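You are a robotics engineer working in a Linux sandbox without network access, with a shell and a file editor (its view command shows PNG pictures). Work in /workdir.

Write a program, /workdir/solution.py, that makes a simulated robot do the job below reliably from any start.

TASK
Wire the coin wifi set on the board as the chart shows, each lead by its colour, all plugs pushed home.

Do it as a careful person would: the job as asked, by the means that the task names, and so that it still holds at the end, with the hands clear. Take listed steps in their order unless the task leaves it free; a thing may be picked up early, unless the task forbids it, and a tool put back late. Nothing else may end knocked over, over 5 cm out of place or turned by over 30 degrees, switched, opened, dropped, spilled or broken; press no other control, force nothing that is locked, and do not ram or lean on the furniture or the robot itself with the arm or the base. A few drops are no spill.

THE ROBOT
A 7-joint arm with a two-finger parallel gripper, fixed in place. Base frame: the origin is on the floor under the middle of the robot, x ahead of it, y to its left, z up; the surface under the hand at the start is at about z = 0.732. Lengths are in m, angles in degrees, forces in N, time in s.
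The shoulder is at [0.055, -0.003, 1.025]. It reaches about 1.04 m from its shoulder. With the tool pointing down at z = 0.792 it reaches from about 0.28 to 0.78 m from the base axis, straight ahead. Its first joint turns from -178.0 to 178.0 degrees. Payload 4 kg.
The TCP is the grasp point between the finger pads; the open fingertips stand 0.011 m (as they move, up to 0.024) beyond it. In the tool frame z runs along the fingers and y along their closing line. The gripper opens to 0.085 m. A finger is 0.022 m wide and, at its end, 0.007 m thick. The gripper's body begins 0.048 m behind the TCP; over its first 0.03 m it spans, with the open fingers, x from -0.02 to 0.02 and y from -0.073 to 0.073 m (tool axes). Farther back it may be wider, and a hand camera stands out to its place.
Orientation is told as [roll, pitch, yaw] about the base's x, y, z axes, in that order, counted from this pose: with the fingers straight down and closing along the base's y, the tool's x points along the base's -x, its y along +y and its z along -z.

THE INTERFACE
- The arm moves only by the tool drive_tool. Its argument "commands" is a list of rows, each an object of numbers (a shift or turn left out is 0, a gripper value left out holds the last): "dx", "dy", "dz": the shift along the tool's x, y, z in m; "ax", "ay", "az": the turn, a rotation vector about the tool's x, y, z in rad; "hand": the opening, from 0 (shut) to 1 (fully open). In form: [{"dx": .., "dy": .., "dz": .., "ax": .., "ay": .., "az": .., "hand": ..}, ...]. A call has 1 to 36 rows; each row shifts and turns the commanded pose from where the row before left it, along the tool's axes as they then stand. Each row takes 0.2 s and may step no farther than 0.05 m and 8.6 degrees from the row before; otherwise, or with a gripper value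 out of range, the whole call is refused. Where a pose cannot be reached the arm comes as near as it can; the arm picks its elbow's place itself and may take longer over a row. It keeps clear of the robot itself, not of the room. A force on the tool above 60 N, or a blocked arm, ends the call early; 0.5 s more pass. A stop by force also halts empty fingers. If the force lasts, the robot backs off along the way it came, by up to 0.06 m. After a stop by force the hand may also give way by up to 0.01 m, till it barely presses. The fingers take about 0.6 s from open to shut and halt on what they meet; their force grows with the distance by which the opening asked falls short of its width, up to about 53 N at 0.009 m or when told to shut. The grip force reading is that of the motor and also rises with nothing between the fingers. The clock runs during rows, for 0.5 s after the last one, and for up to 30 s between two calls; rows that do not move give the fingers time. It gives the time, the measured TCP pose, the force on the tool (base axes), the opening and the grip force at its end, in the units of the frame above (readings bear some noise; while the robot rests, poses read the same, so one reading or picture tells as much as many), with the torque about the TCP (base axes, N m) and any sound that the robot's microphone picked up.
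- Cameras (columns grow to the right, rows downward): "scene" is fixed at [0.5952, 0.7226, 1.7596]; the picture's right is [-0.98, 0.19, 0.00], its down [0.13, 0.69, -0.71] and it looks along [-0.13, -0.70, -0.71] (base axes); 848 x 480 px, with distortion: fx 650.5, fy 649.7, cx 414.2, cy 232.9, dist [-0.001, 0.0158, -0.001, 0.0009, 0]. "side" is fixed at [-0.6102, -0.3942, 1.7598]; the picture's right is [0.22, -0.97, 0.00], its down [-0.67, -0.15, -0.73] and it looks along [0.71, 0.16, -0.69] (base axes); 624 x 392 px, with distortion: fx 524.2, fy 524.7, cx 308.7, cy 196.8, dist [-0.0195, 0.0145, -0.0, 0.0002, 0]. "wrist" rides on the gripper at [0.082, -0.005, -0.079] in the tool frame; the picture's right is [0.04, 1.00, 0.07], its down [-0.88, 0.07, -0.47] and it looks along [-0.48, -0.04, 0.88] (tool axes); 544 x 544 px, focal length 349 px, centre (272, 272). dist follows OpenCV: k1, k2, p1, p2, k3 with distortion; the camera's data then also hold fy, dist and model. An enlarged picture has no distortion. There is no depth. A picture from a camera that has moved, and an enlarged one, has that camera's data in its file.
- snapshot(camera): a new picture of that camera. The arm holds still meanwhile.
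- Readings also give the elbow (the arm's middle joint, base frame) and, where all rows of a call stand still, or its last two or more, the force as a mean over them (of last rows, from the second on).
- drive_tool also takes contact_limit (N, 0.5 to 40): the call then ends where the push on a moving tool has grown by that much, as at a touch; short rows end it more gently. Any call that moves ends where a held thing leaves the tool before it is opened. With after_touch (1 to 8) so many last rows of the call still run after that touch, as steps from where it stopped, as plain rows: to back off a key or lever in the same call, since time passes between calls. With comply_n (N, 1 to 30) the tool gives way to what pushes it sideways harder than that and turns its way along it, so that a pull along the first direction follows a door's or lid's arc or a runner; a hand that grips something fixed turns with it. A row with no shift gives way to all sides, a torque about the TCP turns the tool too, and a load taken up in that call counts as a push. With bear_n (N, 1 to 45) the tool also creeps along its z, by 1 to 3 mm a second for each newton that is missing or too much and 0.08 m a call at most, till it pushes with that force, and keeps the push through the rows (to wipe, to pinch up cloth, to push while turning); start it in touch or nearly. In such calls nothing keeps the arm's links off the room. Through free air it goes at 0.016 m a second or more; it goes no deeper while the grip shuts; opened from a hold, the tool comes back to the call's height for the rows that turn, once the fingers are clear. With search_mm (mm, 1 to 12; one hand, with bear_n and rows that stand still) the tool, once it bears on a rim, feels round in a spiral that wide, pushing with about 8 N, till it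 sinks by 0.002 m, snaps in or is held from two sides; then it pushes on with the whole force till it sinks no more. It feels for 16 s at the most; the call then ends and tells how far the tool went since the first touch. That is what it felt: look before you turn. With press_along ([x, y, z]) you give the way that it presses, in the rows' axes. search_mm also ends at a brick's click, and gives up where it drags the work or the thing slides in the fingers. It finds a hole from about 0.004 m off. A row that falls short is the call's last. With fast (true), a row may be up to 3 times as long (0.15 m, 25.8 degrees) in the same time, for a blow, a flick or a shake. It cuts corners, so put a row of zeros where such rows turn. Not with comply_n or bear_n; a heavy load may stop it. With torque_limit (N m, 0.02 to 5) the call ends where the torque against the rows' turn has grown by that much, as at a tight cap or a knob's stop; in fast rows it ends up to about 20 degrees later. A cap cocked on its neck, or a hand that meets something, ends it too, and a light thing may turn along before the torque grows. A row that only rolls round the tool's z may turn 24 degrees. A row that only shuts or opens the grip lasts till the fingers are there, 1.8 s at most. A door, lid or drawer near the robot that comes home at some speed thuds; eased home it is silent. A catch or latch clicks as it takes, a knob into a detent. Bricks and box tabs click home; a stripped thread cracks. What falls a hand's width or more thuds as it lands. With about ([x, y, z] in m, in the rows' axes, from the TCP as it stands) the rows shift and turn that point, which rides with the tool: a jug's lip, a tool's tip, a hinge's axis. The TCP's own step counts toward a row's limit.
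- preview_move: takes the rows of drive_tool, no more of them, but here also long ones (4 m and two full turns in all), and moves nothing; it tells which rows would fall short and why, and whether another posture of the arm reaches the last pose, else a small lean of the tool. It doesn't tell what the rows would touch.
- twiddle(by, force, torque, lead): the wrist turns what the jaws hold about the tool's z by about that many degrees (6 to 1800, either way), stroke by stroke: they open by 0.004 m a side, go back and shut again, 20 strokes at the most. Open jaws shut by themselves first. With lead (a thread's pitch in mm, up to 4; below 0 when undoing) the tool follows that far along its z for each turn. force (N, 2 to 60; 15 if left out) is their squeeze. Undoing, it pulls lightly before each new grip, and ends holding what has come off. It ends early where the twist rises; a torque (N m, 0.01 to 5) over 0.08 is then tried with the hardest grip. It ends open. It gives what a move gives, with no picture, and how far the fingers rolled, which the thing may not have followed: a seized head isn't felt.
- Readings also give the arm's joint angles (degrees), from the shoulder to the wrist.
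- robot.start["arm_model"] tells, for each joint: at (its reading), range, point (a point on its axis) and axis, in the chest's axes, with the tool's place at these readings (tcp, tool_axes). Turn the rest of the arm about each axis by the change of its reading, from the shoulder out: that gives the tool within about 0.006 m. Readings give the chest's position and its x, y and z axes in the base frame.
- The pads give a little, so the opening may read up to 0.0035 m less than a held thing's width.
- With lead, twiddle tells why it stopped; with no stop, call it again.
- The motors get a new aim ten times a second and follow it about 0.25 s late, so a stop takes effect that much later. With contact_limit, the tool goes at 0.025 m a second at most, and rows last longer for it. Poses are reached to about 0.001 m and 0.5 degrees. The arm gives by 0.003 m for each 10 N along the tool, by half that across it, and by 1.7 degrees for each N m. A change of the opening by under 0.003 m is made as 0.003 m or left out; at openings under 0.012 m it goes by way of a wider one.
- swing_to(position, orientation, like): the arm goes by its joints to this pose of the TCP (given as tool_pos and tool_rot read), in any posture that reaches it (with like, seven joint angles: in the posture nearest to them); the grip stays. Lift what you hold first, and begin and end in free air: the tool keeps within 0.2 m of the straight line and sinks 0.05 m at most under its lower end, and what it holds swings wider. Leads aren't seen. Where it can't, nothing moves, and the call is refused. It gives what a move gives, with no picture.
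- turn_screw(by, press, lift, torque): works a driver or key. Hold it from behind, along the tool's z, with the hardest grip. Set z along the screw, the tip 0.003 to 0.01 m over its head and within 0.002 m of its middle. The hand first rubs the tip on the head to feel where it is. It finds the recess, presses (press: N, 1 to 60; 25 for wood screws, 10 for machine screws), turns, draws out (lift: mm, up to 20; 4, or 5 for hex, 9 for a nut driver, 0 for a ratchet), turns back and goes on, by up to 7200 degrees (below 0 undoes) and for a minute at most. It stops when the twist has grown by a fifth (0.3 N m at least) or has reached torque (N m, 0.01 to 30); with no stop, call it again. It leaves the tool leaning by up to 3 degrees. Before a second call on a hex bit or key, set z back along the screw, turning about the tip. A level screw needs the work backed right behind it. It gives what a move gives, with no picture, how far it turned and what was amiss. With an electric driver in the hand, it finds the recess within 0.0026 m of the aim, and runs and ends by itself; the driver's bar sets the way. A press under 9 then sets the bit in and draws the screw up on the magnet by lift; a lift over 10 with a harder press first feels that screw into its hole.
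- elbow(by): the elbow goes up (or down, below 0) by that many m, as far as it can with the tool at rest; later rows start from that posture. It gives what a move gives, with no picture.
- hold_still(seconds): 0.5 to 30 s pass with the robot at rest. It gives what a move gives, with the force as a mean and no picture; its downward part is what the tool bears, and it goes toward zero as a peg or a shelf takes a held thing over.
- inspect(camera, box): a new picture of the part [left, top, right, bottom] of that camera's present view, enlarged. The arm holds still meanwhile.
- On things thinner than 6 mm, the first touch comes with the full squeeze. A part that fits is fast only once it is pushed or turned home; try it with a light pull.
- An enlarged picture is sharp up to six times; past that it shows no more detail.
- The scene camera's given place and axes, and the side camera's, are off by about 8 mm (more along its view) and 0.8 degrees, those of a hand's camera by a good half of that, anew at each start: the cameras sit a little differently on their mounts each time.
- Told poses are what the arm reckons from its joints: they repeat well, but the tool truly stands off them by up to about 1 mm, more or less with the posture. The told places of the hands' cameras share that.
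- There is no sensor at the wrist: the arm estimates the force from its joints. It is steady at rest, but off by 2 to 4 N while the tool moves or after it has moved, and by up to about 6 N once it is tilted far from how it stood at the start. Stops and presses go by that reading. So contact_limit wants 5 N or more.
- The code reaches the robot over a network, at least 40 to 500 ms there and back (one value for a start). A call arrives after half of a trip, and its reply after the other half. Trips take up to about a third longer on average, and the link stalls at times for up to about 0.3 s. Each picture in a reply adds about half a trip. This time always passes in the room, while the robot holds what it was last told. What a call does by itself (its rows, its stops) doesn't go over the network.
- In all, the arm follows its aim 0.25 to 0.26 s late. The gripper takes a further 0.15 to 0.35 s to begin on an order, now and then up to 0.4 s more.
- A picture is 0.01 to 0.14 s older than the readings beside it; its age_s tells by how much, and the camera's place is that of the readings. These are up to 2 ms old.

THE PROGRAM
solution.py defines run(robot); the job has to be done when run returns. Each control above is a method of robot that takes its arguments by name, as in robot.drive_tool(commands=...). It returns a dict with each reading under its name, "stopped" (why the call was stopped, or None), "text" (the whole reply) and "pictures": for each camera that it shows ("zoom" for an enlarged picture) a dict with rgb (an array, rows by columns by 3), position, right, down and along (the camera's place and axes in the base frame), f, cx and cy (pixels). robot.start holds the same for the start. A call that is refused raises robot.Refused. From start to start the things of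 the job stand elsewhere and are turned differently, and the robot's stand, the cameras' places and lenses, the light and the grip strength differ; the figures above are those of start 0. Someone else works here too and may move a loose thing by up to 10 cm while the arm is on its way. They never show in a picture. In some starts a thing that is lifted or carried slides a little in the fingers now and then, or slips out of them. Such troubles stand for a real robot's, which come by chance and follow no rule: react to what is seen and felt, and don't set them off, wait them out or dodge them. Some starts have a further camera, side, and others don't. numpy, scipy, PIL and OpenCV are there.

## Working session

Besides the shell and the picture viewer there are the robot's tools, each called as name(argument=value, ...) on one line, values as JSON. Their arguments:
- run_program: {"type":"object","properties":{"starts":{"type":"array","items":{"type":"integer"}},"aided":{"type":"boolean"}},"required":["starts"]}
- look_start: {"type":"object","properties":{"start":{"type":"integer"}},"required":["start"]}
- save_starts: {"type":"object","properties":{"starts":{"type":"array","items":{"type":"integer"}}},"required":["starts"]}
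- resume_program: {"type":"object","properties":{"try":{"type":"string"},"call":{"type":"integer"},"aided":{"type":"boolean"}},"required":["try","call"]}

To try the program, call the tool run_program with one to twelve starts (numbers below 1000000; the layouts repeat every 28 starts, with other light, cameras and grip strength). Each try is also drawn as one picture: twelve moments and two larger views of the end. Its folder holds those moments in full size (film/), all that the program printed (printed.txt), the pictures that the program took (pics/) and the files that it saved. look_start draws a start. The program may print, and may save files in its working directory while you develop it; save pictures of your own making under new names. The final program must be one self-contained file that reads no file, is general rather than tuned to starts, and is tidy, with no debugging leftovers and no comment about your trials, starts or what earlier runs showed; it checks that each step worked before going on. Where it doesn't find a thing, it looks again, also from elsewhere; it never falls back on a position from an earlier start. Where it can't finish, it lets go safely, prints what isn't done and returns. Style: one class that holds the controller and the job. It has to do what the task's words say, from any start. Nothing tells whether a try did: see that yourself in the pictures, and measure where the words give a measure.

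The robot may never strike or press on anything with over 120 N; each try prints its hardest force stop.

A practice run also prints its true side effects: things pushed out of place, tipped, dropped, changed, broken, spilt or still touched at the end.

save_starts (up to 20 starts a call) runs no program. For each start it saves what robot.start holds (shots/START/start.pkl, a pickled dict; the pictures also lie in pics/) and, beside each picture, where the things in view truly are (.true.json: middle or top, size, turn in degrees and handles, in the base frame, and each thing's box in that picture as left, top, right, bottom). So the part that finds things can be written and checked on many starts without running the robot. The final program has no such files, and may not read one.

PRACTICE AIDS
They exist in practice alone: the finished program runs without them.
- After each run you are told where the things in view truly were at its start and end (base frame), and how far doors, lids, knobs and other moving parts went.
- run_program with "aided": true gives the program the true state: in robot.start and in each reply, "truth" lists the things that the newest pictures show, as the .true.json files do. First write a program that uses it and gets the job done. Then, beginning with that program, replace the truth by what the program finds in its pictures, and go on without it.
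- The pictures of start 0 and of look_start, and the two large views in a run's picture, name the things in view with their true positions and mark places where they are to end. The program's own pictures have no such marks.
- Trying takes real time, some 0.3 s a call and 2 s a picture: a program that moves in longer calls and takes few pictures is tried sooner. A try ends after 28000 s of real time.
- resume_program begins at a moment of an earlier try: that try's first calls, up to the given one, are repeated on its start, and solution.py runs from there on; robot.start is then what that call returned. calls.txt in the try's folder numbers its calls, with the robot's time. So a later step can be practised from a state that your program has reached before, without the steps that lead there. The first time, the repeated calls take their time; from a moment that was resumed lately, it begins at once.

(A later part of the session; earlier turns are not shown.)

run_program(starts=[112,115,116,118,119,120,122,127,131])

```text
start 112: the simulator could not run this start; take another

start 115: the program ran to its end; ended at 1845 s after 1271 calls; force stops 0; side effects: none; picture: runs/022_start115/film.png
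truly, at the start (base frame, m): blue lead middle [0.332, -0.448, 0.732]; blue plug middle [0.445, -0.256, 0.735], turned -36.0 degrees; blue plug middle [0.166, -0.585, 0.735], turned 100.0 degrees; red lead middle [0.445, -0.36, 0.732]; red plug middle [0.542, -0.272, 0.735], turned -43.0 degrees; red plug middle [0.365, -0.462, 0.735], turned 148.0 degrees; yellow lead middle [0.285, -0.517, 0.734]; yellow plug middle [0.33, -0.36, 0.735], turned -2.0 degrees; yellow plug middle [0.168, -0.636, 0.736], turned 111.0 degrees; orange lead middle [0.41, -0.216, 0.734]; orange plug middle [0.551, -0.095, 0.735], turned -60.0 degrees; orange plug middle [0.282, -0.349, 0.735], turned 128.0 degrees; white lead middle [0.136, -0.532, 0.732]; white plug middle [0.217, -0.435, 0.734], turned -48.0 degrees; white plug middle [0.09, -0.647, 0.733], turned 140.0 degrees; green lead middle [0.451, -0.166, 0.733]
truly, at the end (base frame, m): blue lead middle [0.608, -0.402, 0.846]; blue plug middle [0.469, -0.451, 0.779], turned 43.0 degrees; blue plug middle [0.678, -0.275, 0.781], turned 42.0 degrees; red lead middle [0.628, -0.36, 0.848]; red plug middle [0.631, -0.318, 0.782], turned 42.0 degrees; red plug middle [0.583, -0.366, 0.792], turned 31.0 degrees; yellow lead middle [0.287, -0.653, 0.852]; yellow plug middle [0.33, -0.575, 0.779], turned 41.0 degrees; yellow plug middle [0.185, -0.703, 0.785], turned 42.0 degrees; orange lead middle [0.472, -0.527, 0.851]; orange plug middle [0.522, -0.421, 0.792], turned 61.0 degrees; orange plug middle [0.379, -0.597, 0.78], turned 90.0 degrees; white lead middle [0.545, -0.458, 0.84]; white plug middle [0.553, -0.394, 0.793], turned 43.0 degrees; white plug middle [0.492, -0.495, 0.782], turned 43.0 degrees; green lead middle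 [0.423, -0.52, 0.829]
seated 14

start 116: the program ran to its end; ended at 1936 s after 1089 calls; force stops 0; side effects: none; picture: runs/022_start116/film.png
truly, at the start (base frame, m): blue lead middle [0.311, -0.529, 0.731]; blue plug middle [0.478, -0.413, 0.734], turned -10.0 degrees; blue plug middle [0.15, -0.667, 0.734], turned 141.0 degrees; red lead middle [0.453, -0.317, 0.733]; red plug middle [0.578, -0.283, 0.734], turned -79.0 degrees; red plug middle [0.338, -0.371, 0.733], turned 111.0 degrees; yellow lead middle [0.237, -0.545, 0.732]; yellow plug middle [0.407, -0.507, 0.734], turned -79.0 degrees; yellow plug middle [0.088, -0.631, 0.734], turned 125.0 degrees; orange lead middle [0.443, -0.353, 0.731]; orange plug middle [0.581, -0.23, 0.733], turned -48.0 degrees; orange plug middle [0.305, -0.476, 0.733], turned 132.0 degrees; white lead middle [0.121, -0.567, 0.731]; white plug middle [0.227, -0.494, 0.732], turned -47.0 degrees; white plug middle [0.01, -0.63, 0.732], turned 123.0 degrees; green lead middle [0.46, -0.281, 0.731]
truly, at the end (base frame, m): blue lead middle [0.583, -0.51, 0.842]; blue plug middle [0.659, -0.387, 0.777], turned 40.0 degrees; blue plug middle [0.441, -0.553, 0.775], turned 39.0 degrees; red lead middle [0.617, -0.458, 0.83]; red plug middle [0.559, -0.474, 0.788], turned 99.0 degrees; red plug middle [0.613, -0.425, 0.779], turned 46.0 degrees; yellow lead middle [0.253, -0.74, 0.842]; yellow plug middle [0.148, -0.79, 0.781], turned -141.0 degrees; yellow plug middle [0.3, -0.668, 0.775], turned 39.0 degrees; orange lead middle [0.453, -0.615, 0.841]; orange plug middle [0.344, -0.691, 0.777], turned 136.0 degrees; orange plug middle [0.499, -0.523, 0.788], turned 60.0 degrees; white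 lead middle [0.516, -0.562, 0.837]; white plug middle [0.529, -0.498, 0.788], turned 40.0 degrees; white plug middle [0.461, -0.596, 0.778], turned 39.0 degrees; green lead middle [0.389, -0.63, 0.823]
seated 14

start 118: the program ran to its end; ended at 1835 s after 1207 calls; force stops 0; side effects: none; picture: runs/022_start118/film.png
truly, at the start (base frame, m): blue lead middle [0.375, -0.368, 0.733]; blue plug middle [0.549, -0.222, 0.736], turned -50.0 degrees; blue plug middle [0.2, -0.513, 0.736], turned 129.0 degrees; red lead middle [0.477, -0.114, 0.733]; red plug middle [0.596, -0.056, 0.736], turned -69.0 degrees; red plug middle [0.37, -0.189, 0.736], turned 130.0 degrees; yellow lead middle [0.248, -0.496, 0.733]; yellow plug middle [0.383, -0.381, 0.736], turned -45.0 degrees; yellow plug middle [0.104, -0.598, 0.736], turned 131.0 degrees; orange lead middle [0.494, -0.177, 0.733]; orange plug middle [0.66, -0.094, 0.736], turned -67.0 degrees; orange plug middle [0.317, -0.228, 0.736], turned 91.0 degrees; white lead middle [0.123, -0.452, 0.733]; white plug middle [0.238, -0.413, 0.735], turned -96.0 degrees; white plug middle [0.074, -0.551, 0.734], turned 179.0 degrees; green lead middle [0.392, -0.094, 0.734]
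truly, at the end (base frame, m): blue lead middle [0.633, -0.256, 0.874]; blue plug middle [0.709, -0.146, 0.782], turned 44.0 degrees; blue plug middle [0.508, -0.331, 0.78], turned 45.0 degrees; red lead middle [0.67, -0.226, 0.841]; red plug middle [0.619, -0.241, 0.793], turned 77.0 degrees; red plug middle [0.663, -0.191, 0.784], turned 53.0 degrees; yellow lead middle [0.337, -0.539, 0.853]; yellow plug middle [0.237, -0.598, 0.786], turned 46.0 degrees; yellow plug middle [0.376, -0.462, 0.78], turned 45.0 degrees; orange lead middle [0.524, -0.403, 0.852]; orange plug middle [0.559, -0.3, 0.794], turned 54.0 degrees; orange plug middle [0.426, -0.482, 0.782], turned 86.0 degrees; white lead middle [0.583, -0.332, 0.845]; white plug middle [0.589, -0.27, 0.794], turned 44.0 degrees; white plug middle [0.534, -0.374, 0.783], turned 44.0 degrees; green lead middle [0.459, -0.416, 0.831]
seated 14

start 119: the program ran to its end; ended at 1481 s after 1010 calls; force stops 0; side effects: none; picture: runs/022_start119/film.png
truly, at the start (base frame, m): blue lead middle [0.521, -0.045, 0.728]; blue plug middle [0.475, 0.155, 0.731], turned 35.0 degrees; blue plug middle [0.477, -0.26, 0.731], turned 167.0 degrees; red lead middle [0.504, 0.117, 0.728]; red plug middle [0.523, 0.246, 0.73], turned -8.0 degrees; red plug middle [0.486, -0.013, 0.73], turned 172.0 degrees; yellow lead middle [0.478, -0.33, 0.73]; yellow plug middle [0.534, -0.168, 0.731], turned -11.0 degrees; yellow plug middle [0.37, -0.464, 0.731], turned 123.0 degrees; orange lead middle [0.438, 0.086, 0.728]; orange plug middle [0.454, 0.27, 0.73], turned -5.0 degrees; orange plug middle [0.422, -0.099, 0.73], turned 175.0 degrees; white lead middle [0.456, -0.299, 0.73]; white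 plug middle [0.431, -0.171, 0.729], turned 11.0 degrees; white plug middle [0.479, -0.427, 0.73], turned -170.0 degrees; green lead middle [0.344, 0.147, 0.724]
truly, at the end (base frame, m): blue lead middle [0.675, 0.06, 0.845]; blue plug middle [0.604, -0.065, 0.773], turned 83.0 degrees; blue plug middle [0.648, 0.205, 0.774], turned 82.0 degrees; red lead middle [0.664, 0.108, 0.841]; red plug middle [0.641, 0.144, 0.776], turned 61.0 degrees; red plug middle [0.635, 0.073, 0.786], turned 75.0 degrees; yellow lead middle [0.601, -0.334, 0.842]; yellow plug middle [0.555, -0.44, 0.778], turned 84.0 degrees; yellow plug middle [0.581, -0.248, 0.773], turned 83.0 degrees; orange lead middle [0.654, -0.101, 0.838]; orange plug middle [0.63, -0.233, 0.774], turned 171.0 degrees; orange plug middle [0.625, -0.005, 0.786], turned 112.0 degrees; white lead middle [0.664, -0.021, 0.835]; white plug middle [0.63, 0.034, 0.786], turned 83.0 degrees; white plug middle [0.649, -0.083, 0.776], turned 83.0 degrees; green lead middle [0.618, -0.142, 0.813]
seated 14

start 120: the program ran to its end; ended at 2401 s after 1284 calls; force stops 0; side effects: none; picture: runs/022_start120/film.png
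truly, at the start (base frame, m): blue lead middle [0.538, -0.142, 0.732]; blue plug middle [0.575, 0.082, 0.735], turned -10.0 degrees; blue plug middle [0.531, -0.367, 0.735], turned -179.0 degrees; red lead middle [0.532, 0.131, 0.732]; red plug middle [0.6, 0.242, 0.734], turned -18.0 degrees; red plug middle [0.479, 0.013, 0.734], turned 162.0 degrees; yellow lead middle [0.423, -0.278, 0.732]; yellow plug middle [0.471, -0.112, 0.735], turned -12.0 degrees; yellow plug middle [0.42, -0.442, 0.735], turned -154.0 degrees; orange lead middle [0.452, 0.074, 0.732]; orange plug middle [0.48, 0.252, 0.734], turned -19.0 degrees; orange plug middle [0.488, -0.092, 0.734], turned -144.0 degrees; white lead middle [0.487, -0.285, 0.732]; white plug middle [0.511, -0.168, 0.734], turned 3.0 degrees; white plug middle [0.437, -0.393, 0.733], turned 128.0 degrees; green lead middle [0.439, 0.115, 0.734]
truly, at the end (base frame, m): blue lead middle [0.691, 0.088, 0.843]; blue plug middle [0.656, 0.222, 0.78], turned 84.0 degrees; blue plug middle [0.617, -0.048, 0.778], turned 84.0 degrees; red lead middle [0.681, 0.133, 0.835]; red plug middle [0.646, 0.092, 0.792], turned 118.0 degrees; red plug middle [0.649, 0.158, 0.782], turned 93.0 degrees; yellow lead middle [0.607, -0.321, 0.859]; yellow plug middle [0.597, -0.234, 0.778], turned 82.0 degrees; yellow plug middle [0.575, -0.425, 0.784], turned 85.0 degrees; orange lead middle [0.683, -0.098, 0.839]; orange plug middle [0.637, 0.008, 0.792], turned 75.0 degrees; orange plug middle [0.648, -0.217, 0.78], turned 147.0 degrees; white lead middle [0.677, 0.005, 0.838]; white plug middle [0.642, 0.05, 0.792], turned 85.0 degrees; white plug middle [0.665, -0.066, 0.782], turned 84.0 degrees; green lead middle [0.631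, -0.13, 0.83]
seated 14

start 122: the simulator could not run this start; take another

start 127: the program ran to its end; ended at 1971 s after 1253 calls; force stops 0; side effects: none; picture: runs/022_start127/film.png
truly, at the start (base frame, m): blue lead middle [0.47, -0.251, 0.729]; blue plug middle [0.57, -0.062, 0.731], turned -12.0 degrees; blue plug middle [0.296, -0.382, 0.731], turned 114.0 degrees; red lead middle [0.629, -0.074, 0.728]; red plug middle [0.675, 0.038, 0.73], turned 14.0 degrees; red plug middle [0.561, -0.186, 0.73], turned 150.0 degrees; yellow lead middle [0.435, -0.245, 0.73]; yellow plug middle [0.458, -0.076, 0.732], turned 2.0 degrees; yellow plug middle [0.354, -0.4, 0.731], turned 145.0 degrees; orange lead middle [0.533, -0.031, 0.729]; orange plug middle [0.609, 0.135, 0.731], turned -33.0 degrees; orange plug middle [0.411, -0.14, 0.73], turned 87.0 degrees; white lead middle [0.444, -0.337, 0.728]; white plug middle [0.534, -0.241, 0.729], turned -44.0 degrees; white plug middle [0.377, -0.444, 0.729], turned 158.0 degrees; green lead middle [0.557, 0.03, 0.728]
truly, at the end (base frame, m): blue lead middle [0.747, -0.13, 0.816]; blue plug middle [0.62, -0.21, 0.774], turned 59.0 degrees; blue plug middle [0.776, 0.013, 0.776], turned 58.0 degrees; red lead middle [0.747, -0.082, 0.846]; red plug middle [0.742, -0.04, 0.778], turned 52.0 degrees; red plug middle [0.708, -0.099, 0.788], turned 5.0 degrees; yellow lead middle [0.492, -0.463, 0.846]; yellow plug middle [0.518, -0.366, 0.775], turned 58.0 degrees; yellow plug middle [0.411, -0.528, 0.78], turned 58.0 degrees; orange lead middle [0.653, -0.278, 0.829]; orange plug middle [0.571, -0.374, 0.776], turned -138.0 degrees; orange plug middle [0.663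, -0.168, 0.788], turned 64.0 degrees; white lead middle [0.668, -0.169, 0.814]; white plug middle [0.686, -0.134, 0.788], turned 59.0 degrees; white plug middle [0.654, -0.246, 0.778], turned 59.0 degrees; green lead middle [0.598, -0.291, 0.829]
seated 14

start 131: the program ran to its end; ended at 1670 s after 1096 calls; force stops 0; side effects: none; picture: runs/022_start131/film.png
truly, at the start (base frame, m): blue lead middle [0.393, -0.375, 0.729]; blue plug middle [0.559, -0.22, 0.732], turned -46.0 degrees; blue plug middle [0.23, -0.533, 0.732], turned 139.0 degrees; red lead middle [0.53, -0.238, 0.731]; red plug middle [0.574, -0.134, 0.731], turned -15.0 degrees; red plug middle [0.424, -0.304, 0.732], turned 111.0 degrees; yellow lead middle [0.264, -0.475, 0.731]; yellow plug middle [0.373, -0.343, 0.732], turned -41.0 degrees; yellow plug middle [0.176, -0.605, 0.733], turned -176.0 degrees; orange lead middle [0.49, -0.209, 0.731]; orange plug middle [0.639, -0.101, 0.732], turned -49.0 degrees; orange plug middle [0.353, -0.327, 0.731], turned 126.0 degrees; white lead middle [0.126, -0.506, 0.729]; white plug middle [0.234, -0.443, 0.73], turned -51.0 degrees; white plug middle [0.014, -0.561, 0.73], turned 130.0 degrees; green lead middle [0.44, -0.106, 0.729]
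truly, at the end (base frame, m): blue lead middle [0.624, -0.356, 0.841]; blue plug middle [0.483, -0.408, 0.775], turned 45.0 degrees; blue plug middle [0.689, -0.229, 0.777], turned 44.0 degrees; red lead middle [0.647, -0.302, 0.834]; red plug middle [0.596, -0.321, 0.789], turned 133.0 degrees; red plug middle [0.642, -0.272, 0.779], turned 32.0 degrees; yellow lead middle [0.304, -0.629, 0.815]; yellow plug middle [0.347, -0.536, 0.775], turned 43.0 degrees; yellow plug middle [0.204, -0.666, 0.781], turned 43.0 degrees; orange lead middle [0.498, -0.486, 0.846]; orange plug middle [0.536, -0.378, 0.789], turned 25.0 degrees; orange plug middle [0.396, -0.556, 0.777], turned 70.0 degrees; white lead middle [0.56, -0.412, 0.838]; white plug middle [0.566, -0.349, 0.789], turned 44.0 degrees; white plug middle [0.508, -0.452, 0.779], turned 43.0 degrees; green lead middle [0.438, -0.484, 0.822]
seated 14
```

```bash
cd /workdir && mkdir -p old/v7 && cp parts/* old/v7/ && ./sm 022; df -h . | tail -1
```

```text
115: WH2 WH RE2 RE OR or:under@426 or:under@472 or:under@515 OR GR stop@700 gr:noin@716 GR PU PU2 YE YE2 BL bl:awk@1170 BL check 1271 t1844 END 14 wall 2022 cpu 130
116: WH WH RE RE OR OR GR gr:awk@545 GR2 PU PU YE YE BL bl:awk@985 BL check 1089 t1935 END 14 wall 2046 cpu 98
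118: WH WH RE re:awk@289 RE or:awk@424 OR OR GR gr:awk@671 GR PU PU YE YE BL tug@1097 bl:slip@1100 BL check 1207 t1835 END 14 wall 1993 cpu 117
119: WH WH RE RE OR OR GR GR PU PU YE YE BL bl:awk@904 BL check 1010 t1481 END 14 wall 1716 cpu 110
120: wh:grip@110 WH WH RE RE or:awk@422 OR OR GR GR PU pu:awk@797 pu:under@834 pu:under@873 PU YE YE BL bl:awk@1181 BL check 1284 t2399 END 14 wall 2298 cpu 129
127: wh:awk@124 wh:awk@200 WH WH RE RE OR OR GR GR PU PU YE ye:awk@1013 YE BL BL check 1253 t1971 END 14 wall 2189 cpu 132
131: WH stop@203 WH2 RE RE OR OR GR GR2 PU PU YE YE BL bl:awk@984 BL check 1096 t1669 END 14 wall 1878 cpu 106
/dev/vda        252G   27G   55G  33% /
```

```bash
cd /workdir && cat fin.sh && cat b.sh && ./fin.sh /tmp/final.py && wc /tmp/final.py && sed -n 1,420p /tmp/final.py
```

```text
#!/bin/sh
# final clean build
cd /workdir; cat parts/p*.py | grep -v '^ *self\.debug(' | grep -v '# debug$' > "${1:-solution.py}" && python3 -m py_compile "${1:-solution.py}"
#!/bin/sh
cd /workdir; cat parts/p*.py dev/t_dev.py "$@" > solution.py && python3 -m py_compile solution.py && (python3 -m pyflakes solution.py 2>/dev/null | head)
 1516 11321 91278 /tmp/final.py
"""Wires the coin wifi set: seven leads, fourteen plugs, each pushed home in its socket."""
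import contextlib
import itertools
from types import SimpleNamespace as Record

import cv2
import numpy as np
from scipy.optimize import least_squares, minimize
from scipy.spatial import cKDTree
from scipy.spatial.transform import Rotation

MM = 1e-3
X, Y, Z = np.eye(3)
TOOL_DOWN = np.diag([-1.0, 1.0, -1.0])

# The board's frame: x from the router to the aerial, y away from the robot, z up from the table.
# Devices (mm): middle along x, width, depth, height of the top.
DEVICES = {
    "router": (-284.7, 126.0, 101.5, 42.5),
    "supply": (-142.0, 121.0, 91.5, 52.0),
    "controller": (0.0, 121.0, 116.0, 39.7),
    "injector": (123.0, 86.5, 116.0, 39.7),
    "coin": (232.1, 86.5, 111.0, 61.5),
    "aerial": (337.9, 76.5, 120.5, 46.0),
}
# Sockets (mm from the middle of their device) and the kind of plug that each takes.
SOCKETS = {
    "router LAN": (-29.6, -22.0, "rj45"),
    "router 12V": (34.4, -22.0, "barrel"),
    "supply 12VA": (-41.4, -18.0, "barrel"),
    "supply 5V": (0.0, -18.0, "usb-a"),
    "supply 12VB": (41.4, -18.0, "barrel"),
    "controller WAN": (-41.4, -31.7, "rj45"),
    "controller LAN": (0.0, -31.7, "rj45"),
    "controller COIN": (41.4, -31.7, "jack"),
    "controller 5V": (-29.6, 16.6, "usb-c"),
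    "injector DATA": (-21.7, -31.7, "rj45"),
    "injector OUT": (21.7, -31.7, "rj45"),
    "injector 12V": (0.0, 16.6, "barrel"),
    "coin PULSE": (0.0, -29.6, "jack"),
    "aerial LAN": (0.0, -33.6, "rj45"),
}
# The chart: the two sockets of each lead, in the order of work. Back rows and crowded sockets come first.
CHART = {
    "white": ("supply 5V", "controller 5V"),
    "red": ("router 12V", "supply 12VA"),
    "orange": ("supply 12VB", "injector 12V"),
    "green": ("controller LAN", "injector DATA"),
    "purple": ("controller COIN", "coin PULSE"),
    "yellow": ("injector OUT", "aerial LAN"),
    "blue": ("controller WAN", "router LAN"),
}
# The leads that a lead has to wait for, since it would stand in the way to their sockets.
AFTER = {"green": ("white", "orange"), "yellow": ("orange",), "blue": ("white", "red", "orange")}
LENGTHS = {"white": 0.222, "orange": 0.33, "red": 0.222, "green": 0.222, "purple": 0.31, "yellow": 0.31, "blue": 0.407}
# The coloured leads: range of hue, least saturation, and the mix of red, green and blue in which each stands out.
HUES = {
    "orange": (12, 39, 0.3, (1.4, 0, -1)),
    "red": (-30, 12, 0.3, (1, -1, 0)),
    "green": (85, 175, 0.17, (-1, 1, 0)),
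    "purple": (245, 315, 0.17, (0, -1, 1)),
    "yellow": (39, 85, 0.15, (0, 1.4, -1)),
    "blue": (185, 245, 0.42, (-1, 0, 1)),
}
# Plugs (mm): width, thickness and edge radius of the body, then width, thickness and length of the tip.
PLUGS = {
    "rj45": (15.0, 12.0, 1.8, 11.8, 8.2, 12.3),
    "barrel": (11.0, 11.0, 5.5, 5.5, 5.5, 9.5),
    "jack": (10.0, 10.0, 5.0, 3.5, 3.5, 13.5),
    "usb-a": (16.0, 9.0, 1.9, 12.0, 4.5, 8.5),
    "usb-c": (12.5, 8.0, 1.8, 8.3, 2.5, 6.2),
}
ROUND = ("barrel", "jack")
BODY, BOOT, CABLE = 22.5 * MM, 9 * MM, 3.8 * MM
BEZEL = (22.0, 19.0)
LINKS = (0.4208, 0.3143, 0.3095)
TABLE_HEIGHT, CLEAR = 0.732, 0.19
# Pulls (N) at which a cable counts as caught: on the empty hand, and when a lead is carried.
SNAG, TUG = 8, 11
# Where a plug is tried round its socket's middle (mm along and across the hand).
PECKS = ((0, 0), (1.4, 0), (-1.4, 0), (0, 1.3), (0, -1.3), (0, 0), (2.8, 0), (-2.8, 0),
         (1.4, 1.8), (-1.4, -1.8), (-1.4, 1.8), (1.4, -1.8))
# The arm's stiffness (N/m) downward and sideways, and how far the pads give on a plug.
FIRM, STIFF, GIVE = 1900, 7000, 0.25 * MM
Setback = RuntimeError


def unit(v):
    v = np.asarray(v, float)
    return v / np.maximum(np.linalg.norm(v, axis=-1, keepdims=True), 1e-12)


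def spin(vector):
    return Rotation.from_rotvec(vector).as_matrix()


def turn(axis, degrees):
    return spin(np.multiply.outer(np.radians(degrees), axis))


def heading(v):
    return np.degrees(np.arctan2(v[1], v[0]))


class Wiring:
    """The controller and the job."""

    def __init__(self, robot):
        self.robot = robot
        model = robot.start["arm_model"]
        self.shoulder = np.array(robot.start["chest position"]) + np.array(model["point"][0]) * [1, 1, 0]
        self.mount, self.sounds, self.shut = np.zeros(6), "", False
        self.read(robot.start)
        wrist = self.view(robot.start["pictures"]["wrist"])
        self.eye_offset = self.R.T @ (wrist.eye - self.p)
        self.eye_axes = self.R.T @ wrist.axes
        self.focal, self.frame_size = wrist.f, len(wrist.rgb)
        self.shapes = {kind: self.plug_parts(kind) for kind in PLUGS}
        self.bands = {colour: list(look[:2]) for colour, look in HUES.items()}
        self.seated, self.extents, self.tried, self.shunned = set(), {}, [], []

    # ------------------------------------------------------------------ moving

    def read(self, reply):
        self.reply = reply
        self.p = np.array(reply["tool_pos"])
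        self.R = Rotation.from_euler("xyz", reply["tool_rot"], degrees=True).as_matrix() @ TOOL_DOWN
        self.joints = np.array(reply["joint angles"])
        self.force = np.array(reply["wrist_force"])
        self.width = reply["gripper_width"]
        self.sounds += reply.get("heard") or ""
        return reply

    def rows(self, poses, step=0.048, angle=8.5):
        """Rows that lead from the present pose through the given ones."""
        rows, p0, R0 = [], self.p, self.R
        for p, R in poses:
            w = Rotation.from_matrix(R0.T @ R).as_rotvec()
            count = int(max(np.linalg.norm(p - p0) / step, np.degrees(np.linalg.norm(w)) / angle)) + 1
            for i in range(count):
                shift = (R0 @ spin(w * i / count)).T @ (p - p0)
                rows.append(dict(zip(("dx", "dy", "dz", "ax", "ay", "az"), (np.r_[shift, w] / count).tolist())))
            p0, R0 = p, R
        return rows

    def drive(self, rows, **options):
        """Runs the rows; tells whether they ran to their end."""
        for i in range(0, len(rows), 36):
            if self.read(self.robot.drive_tool(commands=rows[i:i + 36], **options))["stopped"]:
                return False
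        return True

    def move(self, p, R=None, settle=0, step=0.045, **options):
        return self.drive(self.rows([(p, self.R if R is None else R)], step) + [{}] * settle, **options)

    def follow(self, poses, **options):
        """Drives through the poses, and raises the elbow whenever it has swung low."""
        rows = self.rows(poses)
        for i in range(0, len(rows), 12):
            if not self.drive(rows[i:i + 12] + [{}, {}] * (i + 12 >= len(rows)), **options):
                return False
            for low in (70, 78, 78):
                if self.joints[1] > low and abs(self.joints[2]) > 40:
                    with contextlib.suppress(self.robot.Refused):
                        self.read(self.robot.elbow(by=0.1))
        return True

    def postures(self, p, R):
        """Joint angles with the elbow up, for both ways of the wrist, and the wrist's distance."""
        upper, fore, hand = LINKS
        w = p - hand * R[..., 2] - self.shoulder
        reach = np.linalg.norm(w, axis=-1)
        q4 = np.arccos(np.clip((reach ** 2 - upper ** 2 - fore ** 2) / (2 * upper * fore), -1, 1))
        q1 = np.arctan2(w[..., 1], w[..., 0])
        q2 = np.arccos(w[..., 2] / reach) - np.arctan2(fore * np.sin(q4), upper + fore * np.cos(q4))
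        M = turn(Y, -np.degrees(q2 + q4)) @ turn(Z, -np.degrees(q1)) @ R * [-1, -1, 1]
        ways = [np.stack([q1, q2, 0 * q1, q4, -np.arctan2(s * M[..., 1, 2], s * M[..., 0, 2]),
                          s * np.arccos(np.clip(M[..., 2, 2], -1, 1)),
                          -np.arctan2(s * M[..., 2, 1], -s * M[..., 2, 0])], -1) for s in (1, -1)]
        return np.degrees(ways), reach

    def align(self, p, R):
        """Creeps to a pose nearby, unless something is in the way; tells whether it got there."""
        for _ in range(4):
            if not self.move(p, R, settle=1, contact_limit=10) or np.linalg.norm(self.p - p) < 0.45 * MM:
                break
        return np.linalg.norm(self.p - p) < 2 * MM and Rotation.from_matrix(self.R.T @ R).magnitude() < 0.03

    def grip(self, opening):
        self.shut = opening == 0
        self.drive([dict(hand=min(1.0, opening / 0.085)), {}, {}])

    def roll(self, p, R):
        """The tool's lean from straight down, and its roll: zero with the camera turned away from the base."""
        lean = unit(np.cross(R[:, 2], Z)) * np.arccos(np.clip(-R[2, 2], -1, 1))
        outward = spin(-lean) @ R[:, 0]
        return lean, (heading(outward) - heading(p - self.shoulder) + 180) % 360 - 180

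    def upright(self, R, share=1.0):
        return spin(-share * self.roll(self.p, R)[0]) @ R

    def stop(self, p, R, near=0.0):
        """A pose with its roll, counted so that it lies near the given one."""
        roll = self.roll(p, R)[1]
        return p, R, roll + 360 * round((near - roll) / 360)

    def here(self):
        return self.stop(self.p, self.R, self.joints[4] + self.joints[6])

    def route(self, stops, step=0.04, angle=7.5):
        """Poses through the stops, between which lean and roll change evenly."""
        marks = [np.r_[p, self.roll(p, R)[0], np.radians(roll + heading(p - self.shoulder) + 180)] for p, R, roll in stops]
        poses = []
        for a, b in zip(marks, marks[1:]):
            count = int(max(np.linalg.norm(b[:3] - a[:3]) / step, np.degrees(np.linalg.norm(b[3:] - a[3:])) / angle)) + 1
            poses += [(m[:3], spin(m[3:6]) @ spin(m[6] * Z) @ TOOL_DOWN) for m in np.linspace(a, b, count + 1)[1:]]
        return poses

    def reachable(self, poses):
        picked = [poses[i] for i in np.unique(np.linspace(0, len(poses) - 1, 34).round().astype(int))]
        try:
            return "would fall short" not in self.robot.preview_move(commands=self.rows(picked, 4, 180))
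        except self.robot.Refused:
            return False

    def swing(self, p, R, roll):
        like = min(self.postures(p, R)[0], key=lambda q: abs(q[4]) + abs(q[4] + q[6] - roll))
        angles = Rotation.from_matrix(R @ TOOL_DOWN).as_euler("xyz", degrees=True)
        try:
            self.read(self.robot.swing_to(position=p.tolist(), orientation=angles.tolist(), like=like.tolist()))
        except self.robot.Refused:
            return False
        return True

    def travel(self, p, R, roll):
        """Takes the empty hand through free air, and by the joints if the arm has wound itself up."""
        for _ in range(2):
            poses = self.route([self.here(), (p, R, roll)])
            wound = abs(self.joints[2]) > 60 or abs(self.joints[4]) > 110 or not self.reachable(poses)
            if wound and min(self.p[2], p[2]) > TABLE_HEIGHT + 0.16 and self.swing(p, R, roll):
                poses = [(p, R)]
            if not self.follow(poses):
                raise Setback("the arm was stopped on its way")
            if np.linalg.norm(self.p - p) < 0.01 and Rotation.from_matrix(self.R.T @ R).magnitude() < 0.05:
                return True
        return False

    # ------------------------------------------------------------------ seeing

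    def view(self, picture, mount=np.zeros(6)):
        axes = np.stack([picture["right"], picture["down"], picture["along"]], 1)
        return Record(rgb=picture["rgb"], f=picture["f"], centre=np.array([picture["cx"], picture["cy"]]) - 0.5,
                      eye=picture["position"] + axes @ mount[3:], axes=axes @ spin(mount[:3]),
                      p=self.p, R=self.R, width=self.width)

    @staticmethod
    def project(view, points):
        d = (points - view.eye) @ view.axes
        return view.centre + view.f * d[..., :2] / np.maximum(d[..., 2:], 1e-6)

    @staticmethod
    def rays(view, pixels):
        d = (np.asarray(pixels, float) - view.centre) / view.f
        return unit(d @ view.axes[:, :2].T + view.axes[:, 2])

    @staticmethod
    def sample(image, pixels):
        """Values of the image at these pixels, and which of them lie inside it."""
        flat = pixels.reshape(-1, 2).astype(np.float32)
        padded = np.resize(flat, (len(flat) // 1024 + 1, min(1024, len(flat)), 2))
        values = cv2.remap(image, padded, None, cv2.INTER_LINEAR).reshape(-1, *image.shape[2:])[:len(flat)]
        inside = ((pixels >= 0) & (pixels <= np.array(image.shape[1::-1]) - 1)).all(-1)
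        return values.reshape(pixels.shape[:-1] + image.shape[2:]), inside

    def picture(self, target=None, span=None):
        """A wrist picture: the whole view, or enlarged to so many metres round the target."""
        if target is None:
            return self.view(self.robot.snapshot(camera="wrist")["pictures"]["wrist"], self.mount)
        size = self.frame_size
        d = (target - self.p - self.R @ self.eye_offset) @ (self.R @ self.eye_axes)
        half = int(np.clip(self.focal * span / d[2], size / 6, size) / 2)
        u, v = np.clip(size / 2 + self.focal * d[:2] / d[2], half, size - half).astype(int).tolist()
        reply = self.robot.inspect(camera="wrist", box=[u - half, v - half, u + half, v + half])
        return self.view(reply["pictures"]["zoom"], self.mount)

    def look(self, target, eye, roll=0.0):
        """Brings the wrist camera to the eye point, with the target in the part of its view that is free."""
        outward = unit((target - self.shoulder) * [1, 1, 0])
        for _ in range(12):
            along = unit(target - eye)
            right = unit(np.cross(along, turn(Z, roll) @ outward))
            R = np.stack([right, np.cross(along, right), along], 1) @ turn(X, -10.0) @ self.eye_axes.T
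            R = Rotation.from_matrix(R).as_matrix()
            p = eye - R @ self.eye_offset
            (joints, _), reach = self.postures(p, R)
            if reach < 0.71 and joints[1] > -12 and joints[3] < 135 and joints[5] < 108:
                break
            eye = eye + outward * (0.015 if joints[1] <= -12 or joints[3] >= 135 else -0.015)
        return self.travel(*self.stop(p, R))

    # ------------------------------------------------------------------ the board

    def outline_contrast(self, views, pose):
        """How well the edges of the six device tops show for the board at (x, y, heading, scale)."""
        along = np.linspace(-0.45, 0.45, 7)[:, None]
        points = np.array([[[x, 0, h] + (along * np.cross(out, Z) + out / 2) * [w, d, 0] * pose[3] + side * 4 * out
                            for x, w, d, h in DEVICES.values() for out in (X, -X, Y, -Y)] for side in (-1, 1)])
        points = [pose[0], pose[1], TABLE_HEIGHT] + points * MM @ turn(Z, pose[2]).T
        total = 0.0
        for view in views:
            colours, inside = self.sample(view.rgb, self.project(view, points))
            step = np.diff(np.log(colours + 15.0), axis=0)[0] * inside.all(0)[..., None]
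            total += np.minimum(np.linalg.norm(step.mean(1), axis=-1), 0.9).sum()
        return total

    def spot_board(self, views):
        """The board's rough pose, from the blue controller and the row of boxes beside it."""
        grid = np.stack(np.meshgrid(np.arange(-0.4, 1, 0.004), np.arange(-1, 1, 0.004), TABLE_HEIGHT + 0.04), -1)[:, :, 0]
        poses = []
        for view in views:
            colours = self.sample(view.rgb, self.project(view, grid))[0].astype(float)
            blueness = (colours[..., 2] - colours[..., 0]) / (colours.sum(-1) + 20)
            for level in (0.15, 0.24):
                mask = cv2.morphologyEx((blueness > level).astype(np.uint8), cv2.MORPH_CLOSE, np.ones((5, 5)))
                count, labels = cv2.connectedComponents(cv2.morphologyEx(mask, cv2.MORPH_OPEN, np.ones((5, 5))))
                for blob in (grid[labels == k] for k in range(1, count)):
                    x, y, _ = blob.mean(0)
                    new = all(np.hypot(x - pose[0], y - pose[1]) > 0.004 for pose in poses)
                    if new and 300 < len(blob) < 2500 and 0.4 < np.hypot(x, y) < 0.9:
                        poses += [np.array([x, y, np.degrees(np.arctan2(y, x)) + a, 1]) for a in range(-130, -49, 2)]
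        poses.sort(key=lambda pose: -self.outline_contrast(views, pose))
        spread = np.vstack([np.zeros(4), np.diag([0.012, 0.012, 1.7, -0.02])])
        fits = [minimize(lambda q: -self.outline_contrast(views, q), pose, method="Nelder-Mead",
                         options=dict(initial_simplex=pose + spread, maxfev=150)) for pose in poses[:4]]
        if not fits:
            return False
        x, y, yaw, self.scale = min(fits, key=lambda fit: fit.fun).x
        self.origin, self.axes = np.array([x, y, TABLE_HEIGHT]), turn(Z, yaw)
        return True

    def place(self, x, y, z):
        return self.origin + self.axes @ [x, y, z]

    def fit_mount(self, views):
        """Finds how the wrist camera truly sits, so that rays to the same feature meet, and corrects the views."""
        sift = cv2.SIFT_create(700, enable_precise_upscale=True)
        features = [sift.detectAndCompute(cv2.cvtColor(view.rgb, cv2.COLOR_RGB2GRAY), None) for view in views]
        index, sights = [], []
        for i, j in itertools.combinations(range(len(views)), 2):
            if 0.03 < np.linalg.norm(views[i].eye - views[j].eye) < 0.33 and min(len(features[k][0]) for k in (i, j)) > 2:
                for best, second in cv2.BFMatcher().knnMatch(features[i][1], features[j][1], k=2):
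                    if best.distance < 0.7 * second.distance:
                        index.append((i, j))
                        sights.append([self.rays(views[k], features[k][0][n].pt) @ views[k].axes
                                       for k, n in ((i, best.queryIdx), (j, best.trainIdx))])
        index, sights = np.array(index), np.array(sights)
        axes, eyes = np.array([view.axes for view in views]), np.array([view.eye for view in views])

        def meet(mount):
            rays = ((axes @ spin(mount[:3]))[index] @ sights[..., None])[..., 0]
            starts = (eyes + axes @ mount[3:])[index]
            normal, base = np.cross(rays[:, 0], rays[:, 1]), starts[:, 1] - starts[:, 0]
            depth = (np.cross(base, rays[:, 1]) * normal).sum(1) / (normal ** 2).sum(1)
            return (base * unit(normal)).sum(1) / MM, starts[:, 0, 2] + depth * rays[:, 0, 2]

        gap, height = meet(self.mount)
        keep = (abs(gap) < 15) & (abs(height - TABLE_HEIGHT - 0.05) < 0.1)
        index, sights = index[keep], sights[keep]
        for softness in (1.5, 0.25):
            self.mount = least_squares(lambda m: meet(m)[0], self.mount, loss="cauchy", f_scale=softness, x_scale=MM).x
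        for view in views:
            view.eye, view.axes = view.eye + view.axes @ self.mount[3:], view.axes @ spin(self.mount[:3])

    def plan_view(self, view, middle, half, pitch):
        """The picture redrawn as seen from above on the level of a point, in the board's axes."""
        x, y = (np.arange(-round(h / pitch), round(h / pitch) + 1) * pitch for h in half)
        points = middle + x[None, :, None] * self.axes[:, 0] + y[:, None, None] * self.axes[:, 1]
        return np.sqrt(self.sample(view.rgb, self.project(view, points))[0].astype(np.float32))

    @staticmethod
    def box_contrast(image, half_x, half_y, cap):
        """For every pixel, how sharply a box of this size round it stands out on all four sides."""
        total = 0
        for axis, reach, length in ((1, half_x, half_y), (0, half_y, half_x)):
            size = 2 * int(0.75 * length) + 1
            slope = cv2.blur(np.gradient(image, axis=axis), (1, size) if axis else (size, 1))
            edge = np.log1p(np.linalg.norm(slope, axis=-1) / cap)
            total = total + np.roll(edge, round(reach), axis) + np.roll(edge, -round(reach), axis)
        return total

    def top_level(self, name, views):
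        """The height at which the pictures of a device's top agree."""
        x, w, d, h = np.array(DEVICES[name]) * MM

        def agreement(level):
            middle = np.r_[self.place(x, 0, 0)[:2], level]
            tops = [self.plan_view(view, middle, (w / 2 - 0.008, d / 2 - 0.008), 0.6 * MM).sum(-1) for view in views]
            return np.corrcoef([(top - cv2.GaussianBlur(top, (0, 0), 8)).ravel() for top in tops]).sum()

        level = TABLE_HEIGHT + h
        for span, step in ((0.02, 0.002), (0.0018, 0.0002)):
            level = max(level + np.arange(-span, span + step / 2, step), key=agreement)
        return level

    def bezel_map(self, middle, views, reach, pitch):
        """How clearly a socket's frame shows at each place round this point."""
        image = np.mean([self.plan_view(view, middle, (0.013 + reach, 0.012 + reach), pitch) for view in views], 0)
        half = np.array(BEZEL) * MM * self.scale / pitch / 2
        score = self.box_contrast(cv2.GaussianBlur(image, (0, 0), 1.5), *half, 0.03)
        (row, column), n = np.array(score.shape) // 2, round(reach / pitch)
        return score[row - n:row + n + 1, column - n:column + n + 1]

    def fit_bezel(self, middle, views, reach):
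        score = self.bezel_map(middle, views, reach, 0.2 * MM)
        _, peak, _, where = cv2.minMaxLoc(score)
        return middle + self.axes[:, :2] @ (np.array(where) - len(score) // 2) * 0.2 * MM, peak

    def fit_board(self, close):
        """Places the board and every socket from the enlarged pictures of each device."""
        tops = {name: self.top_level(name, views) for name, views in close.items()}
```

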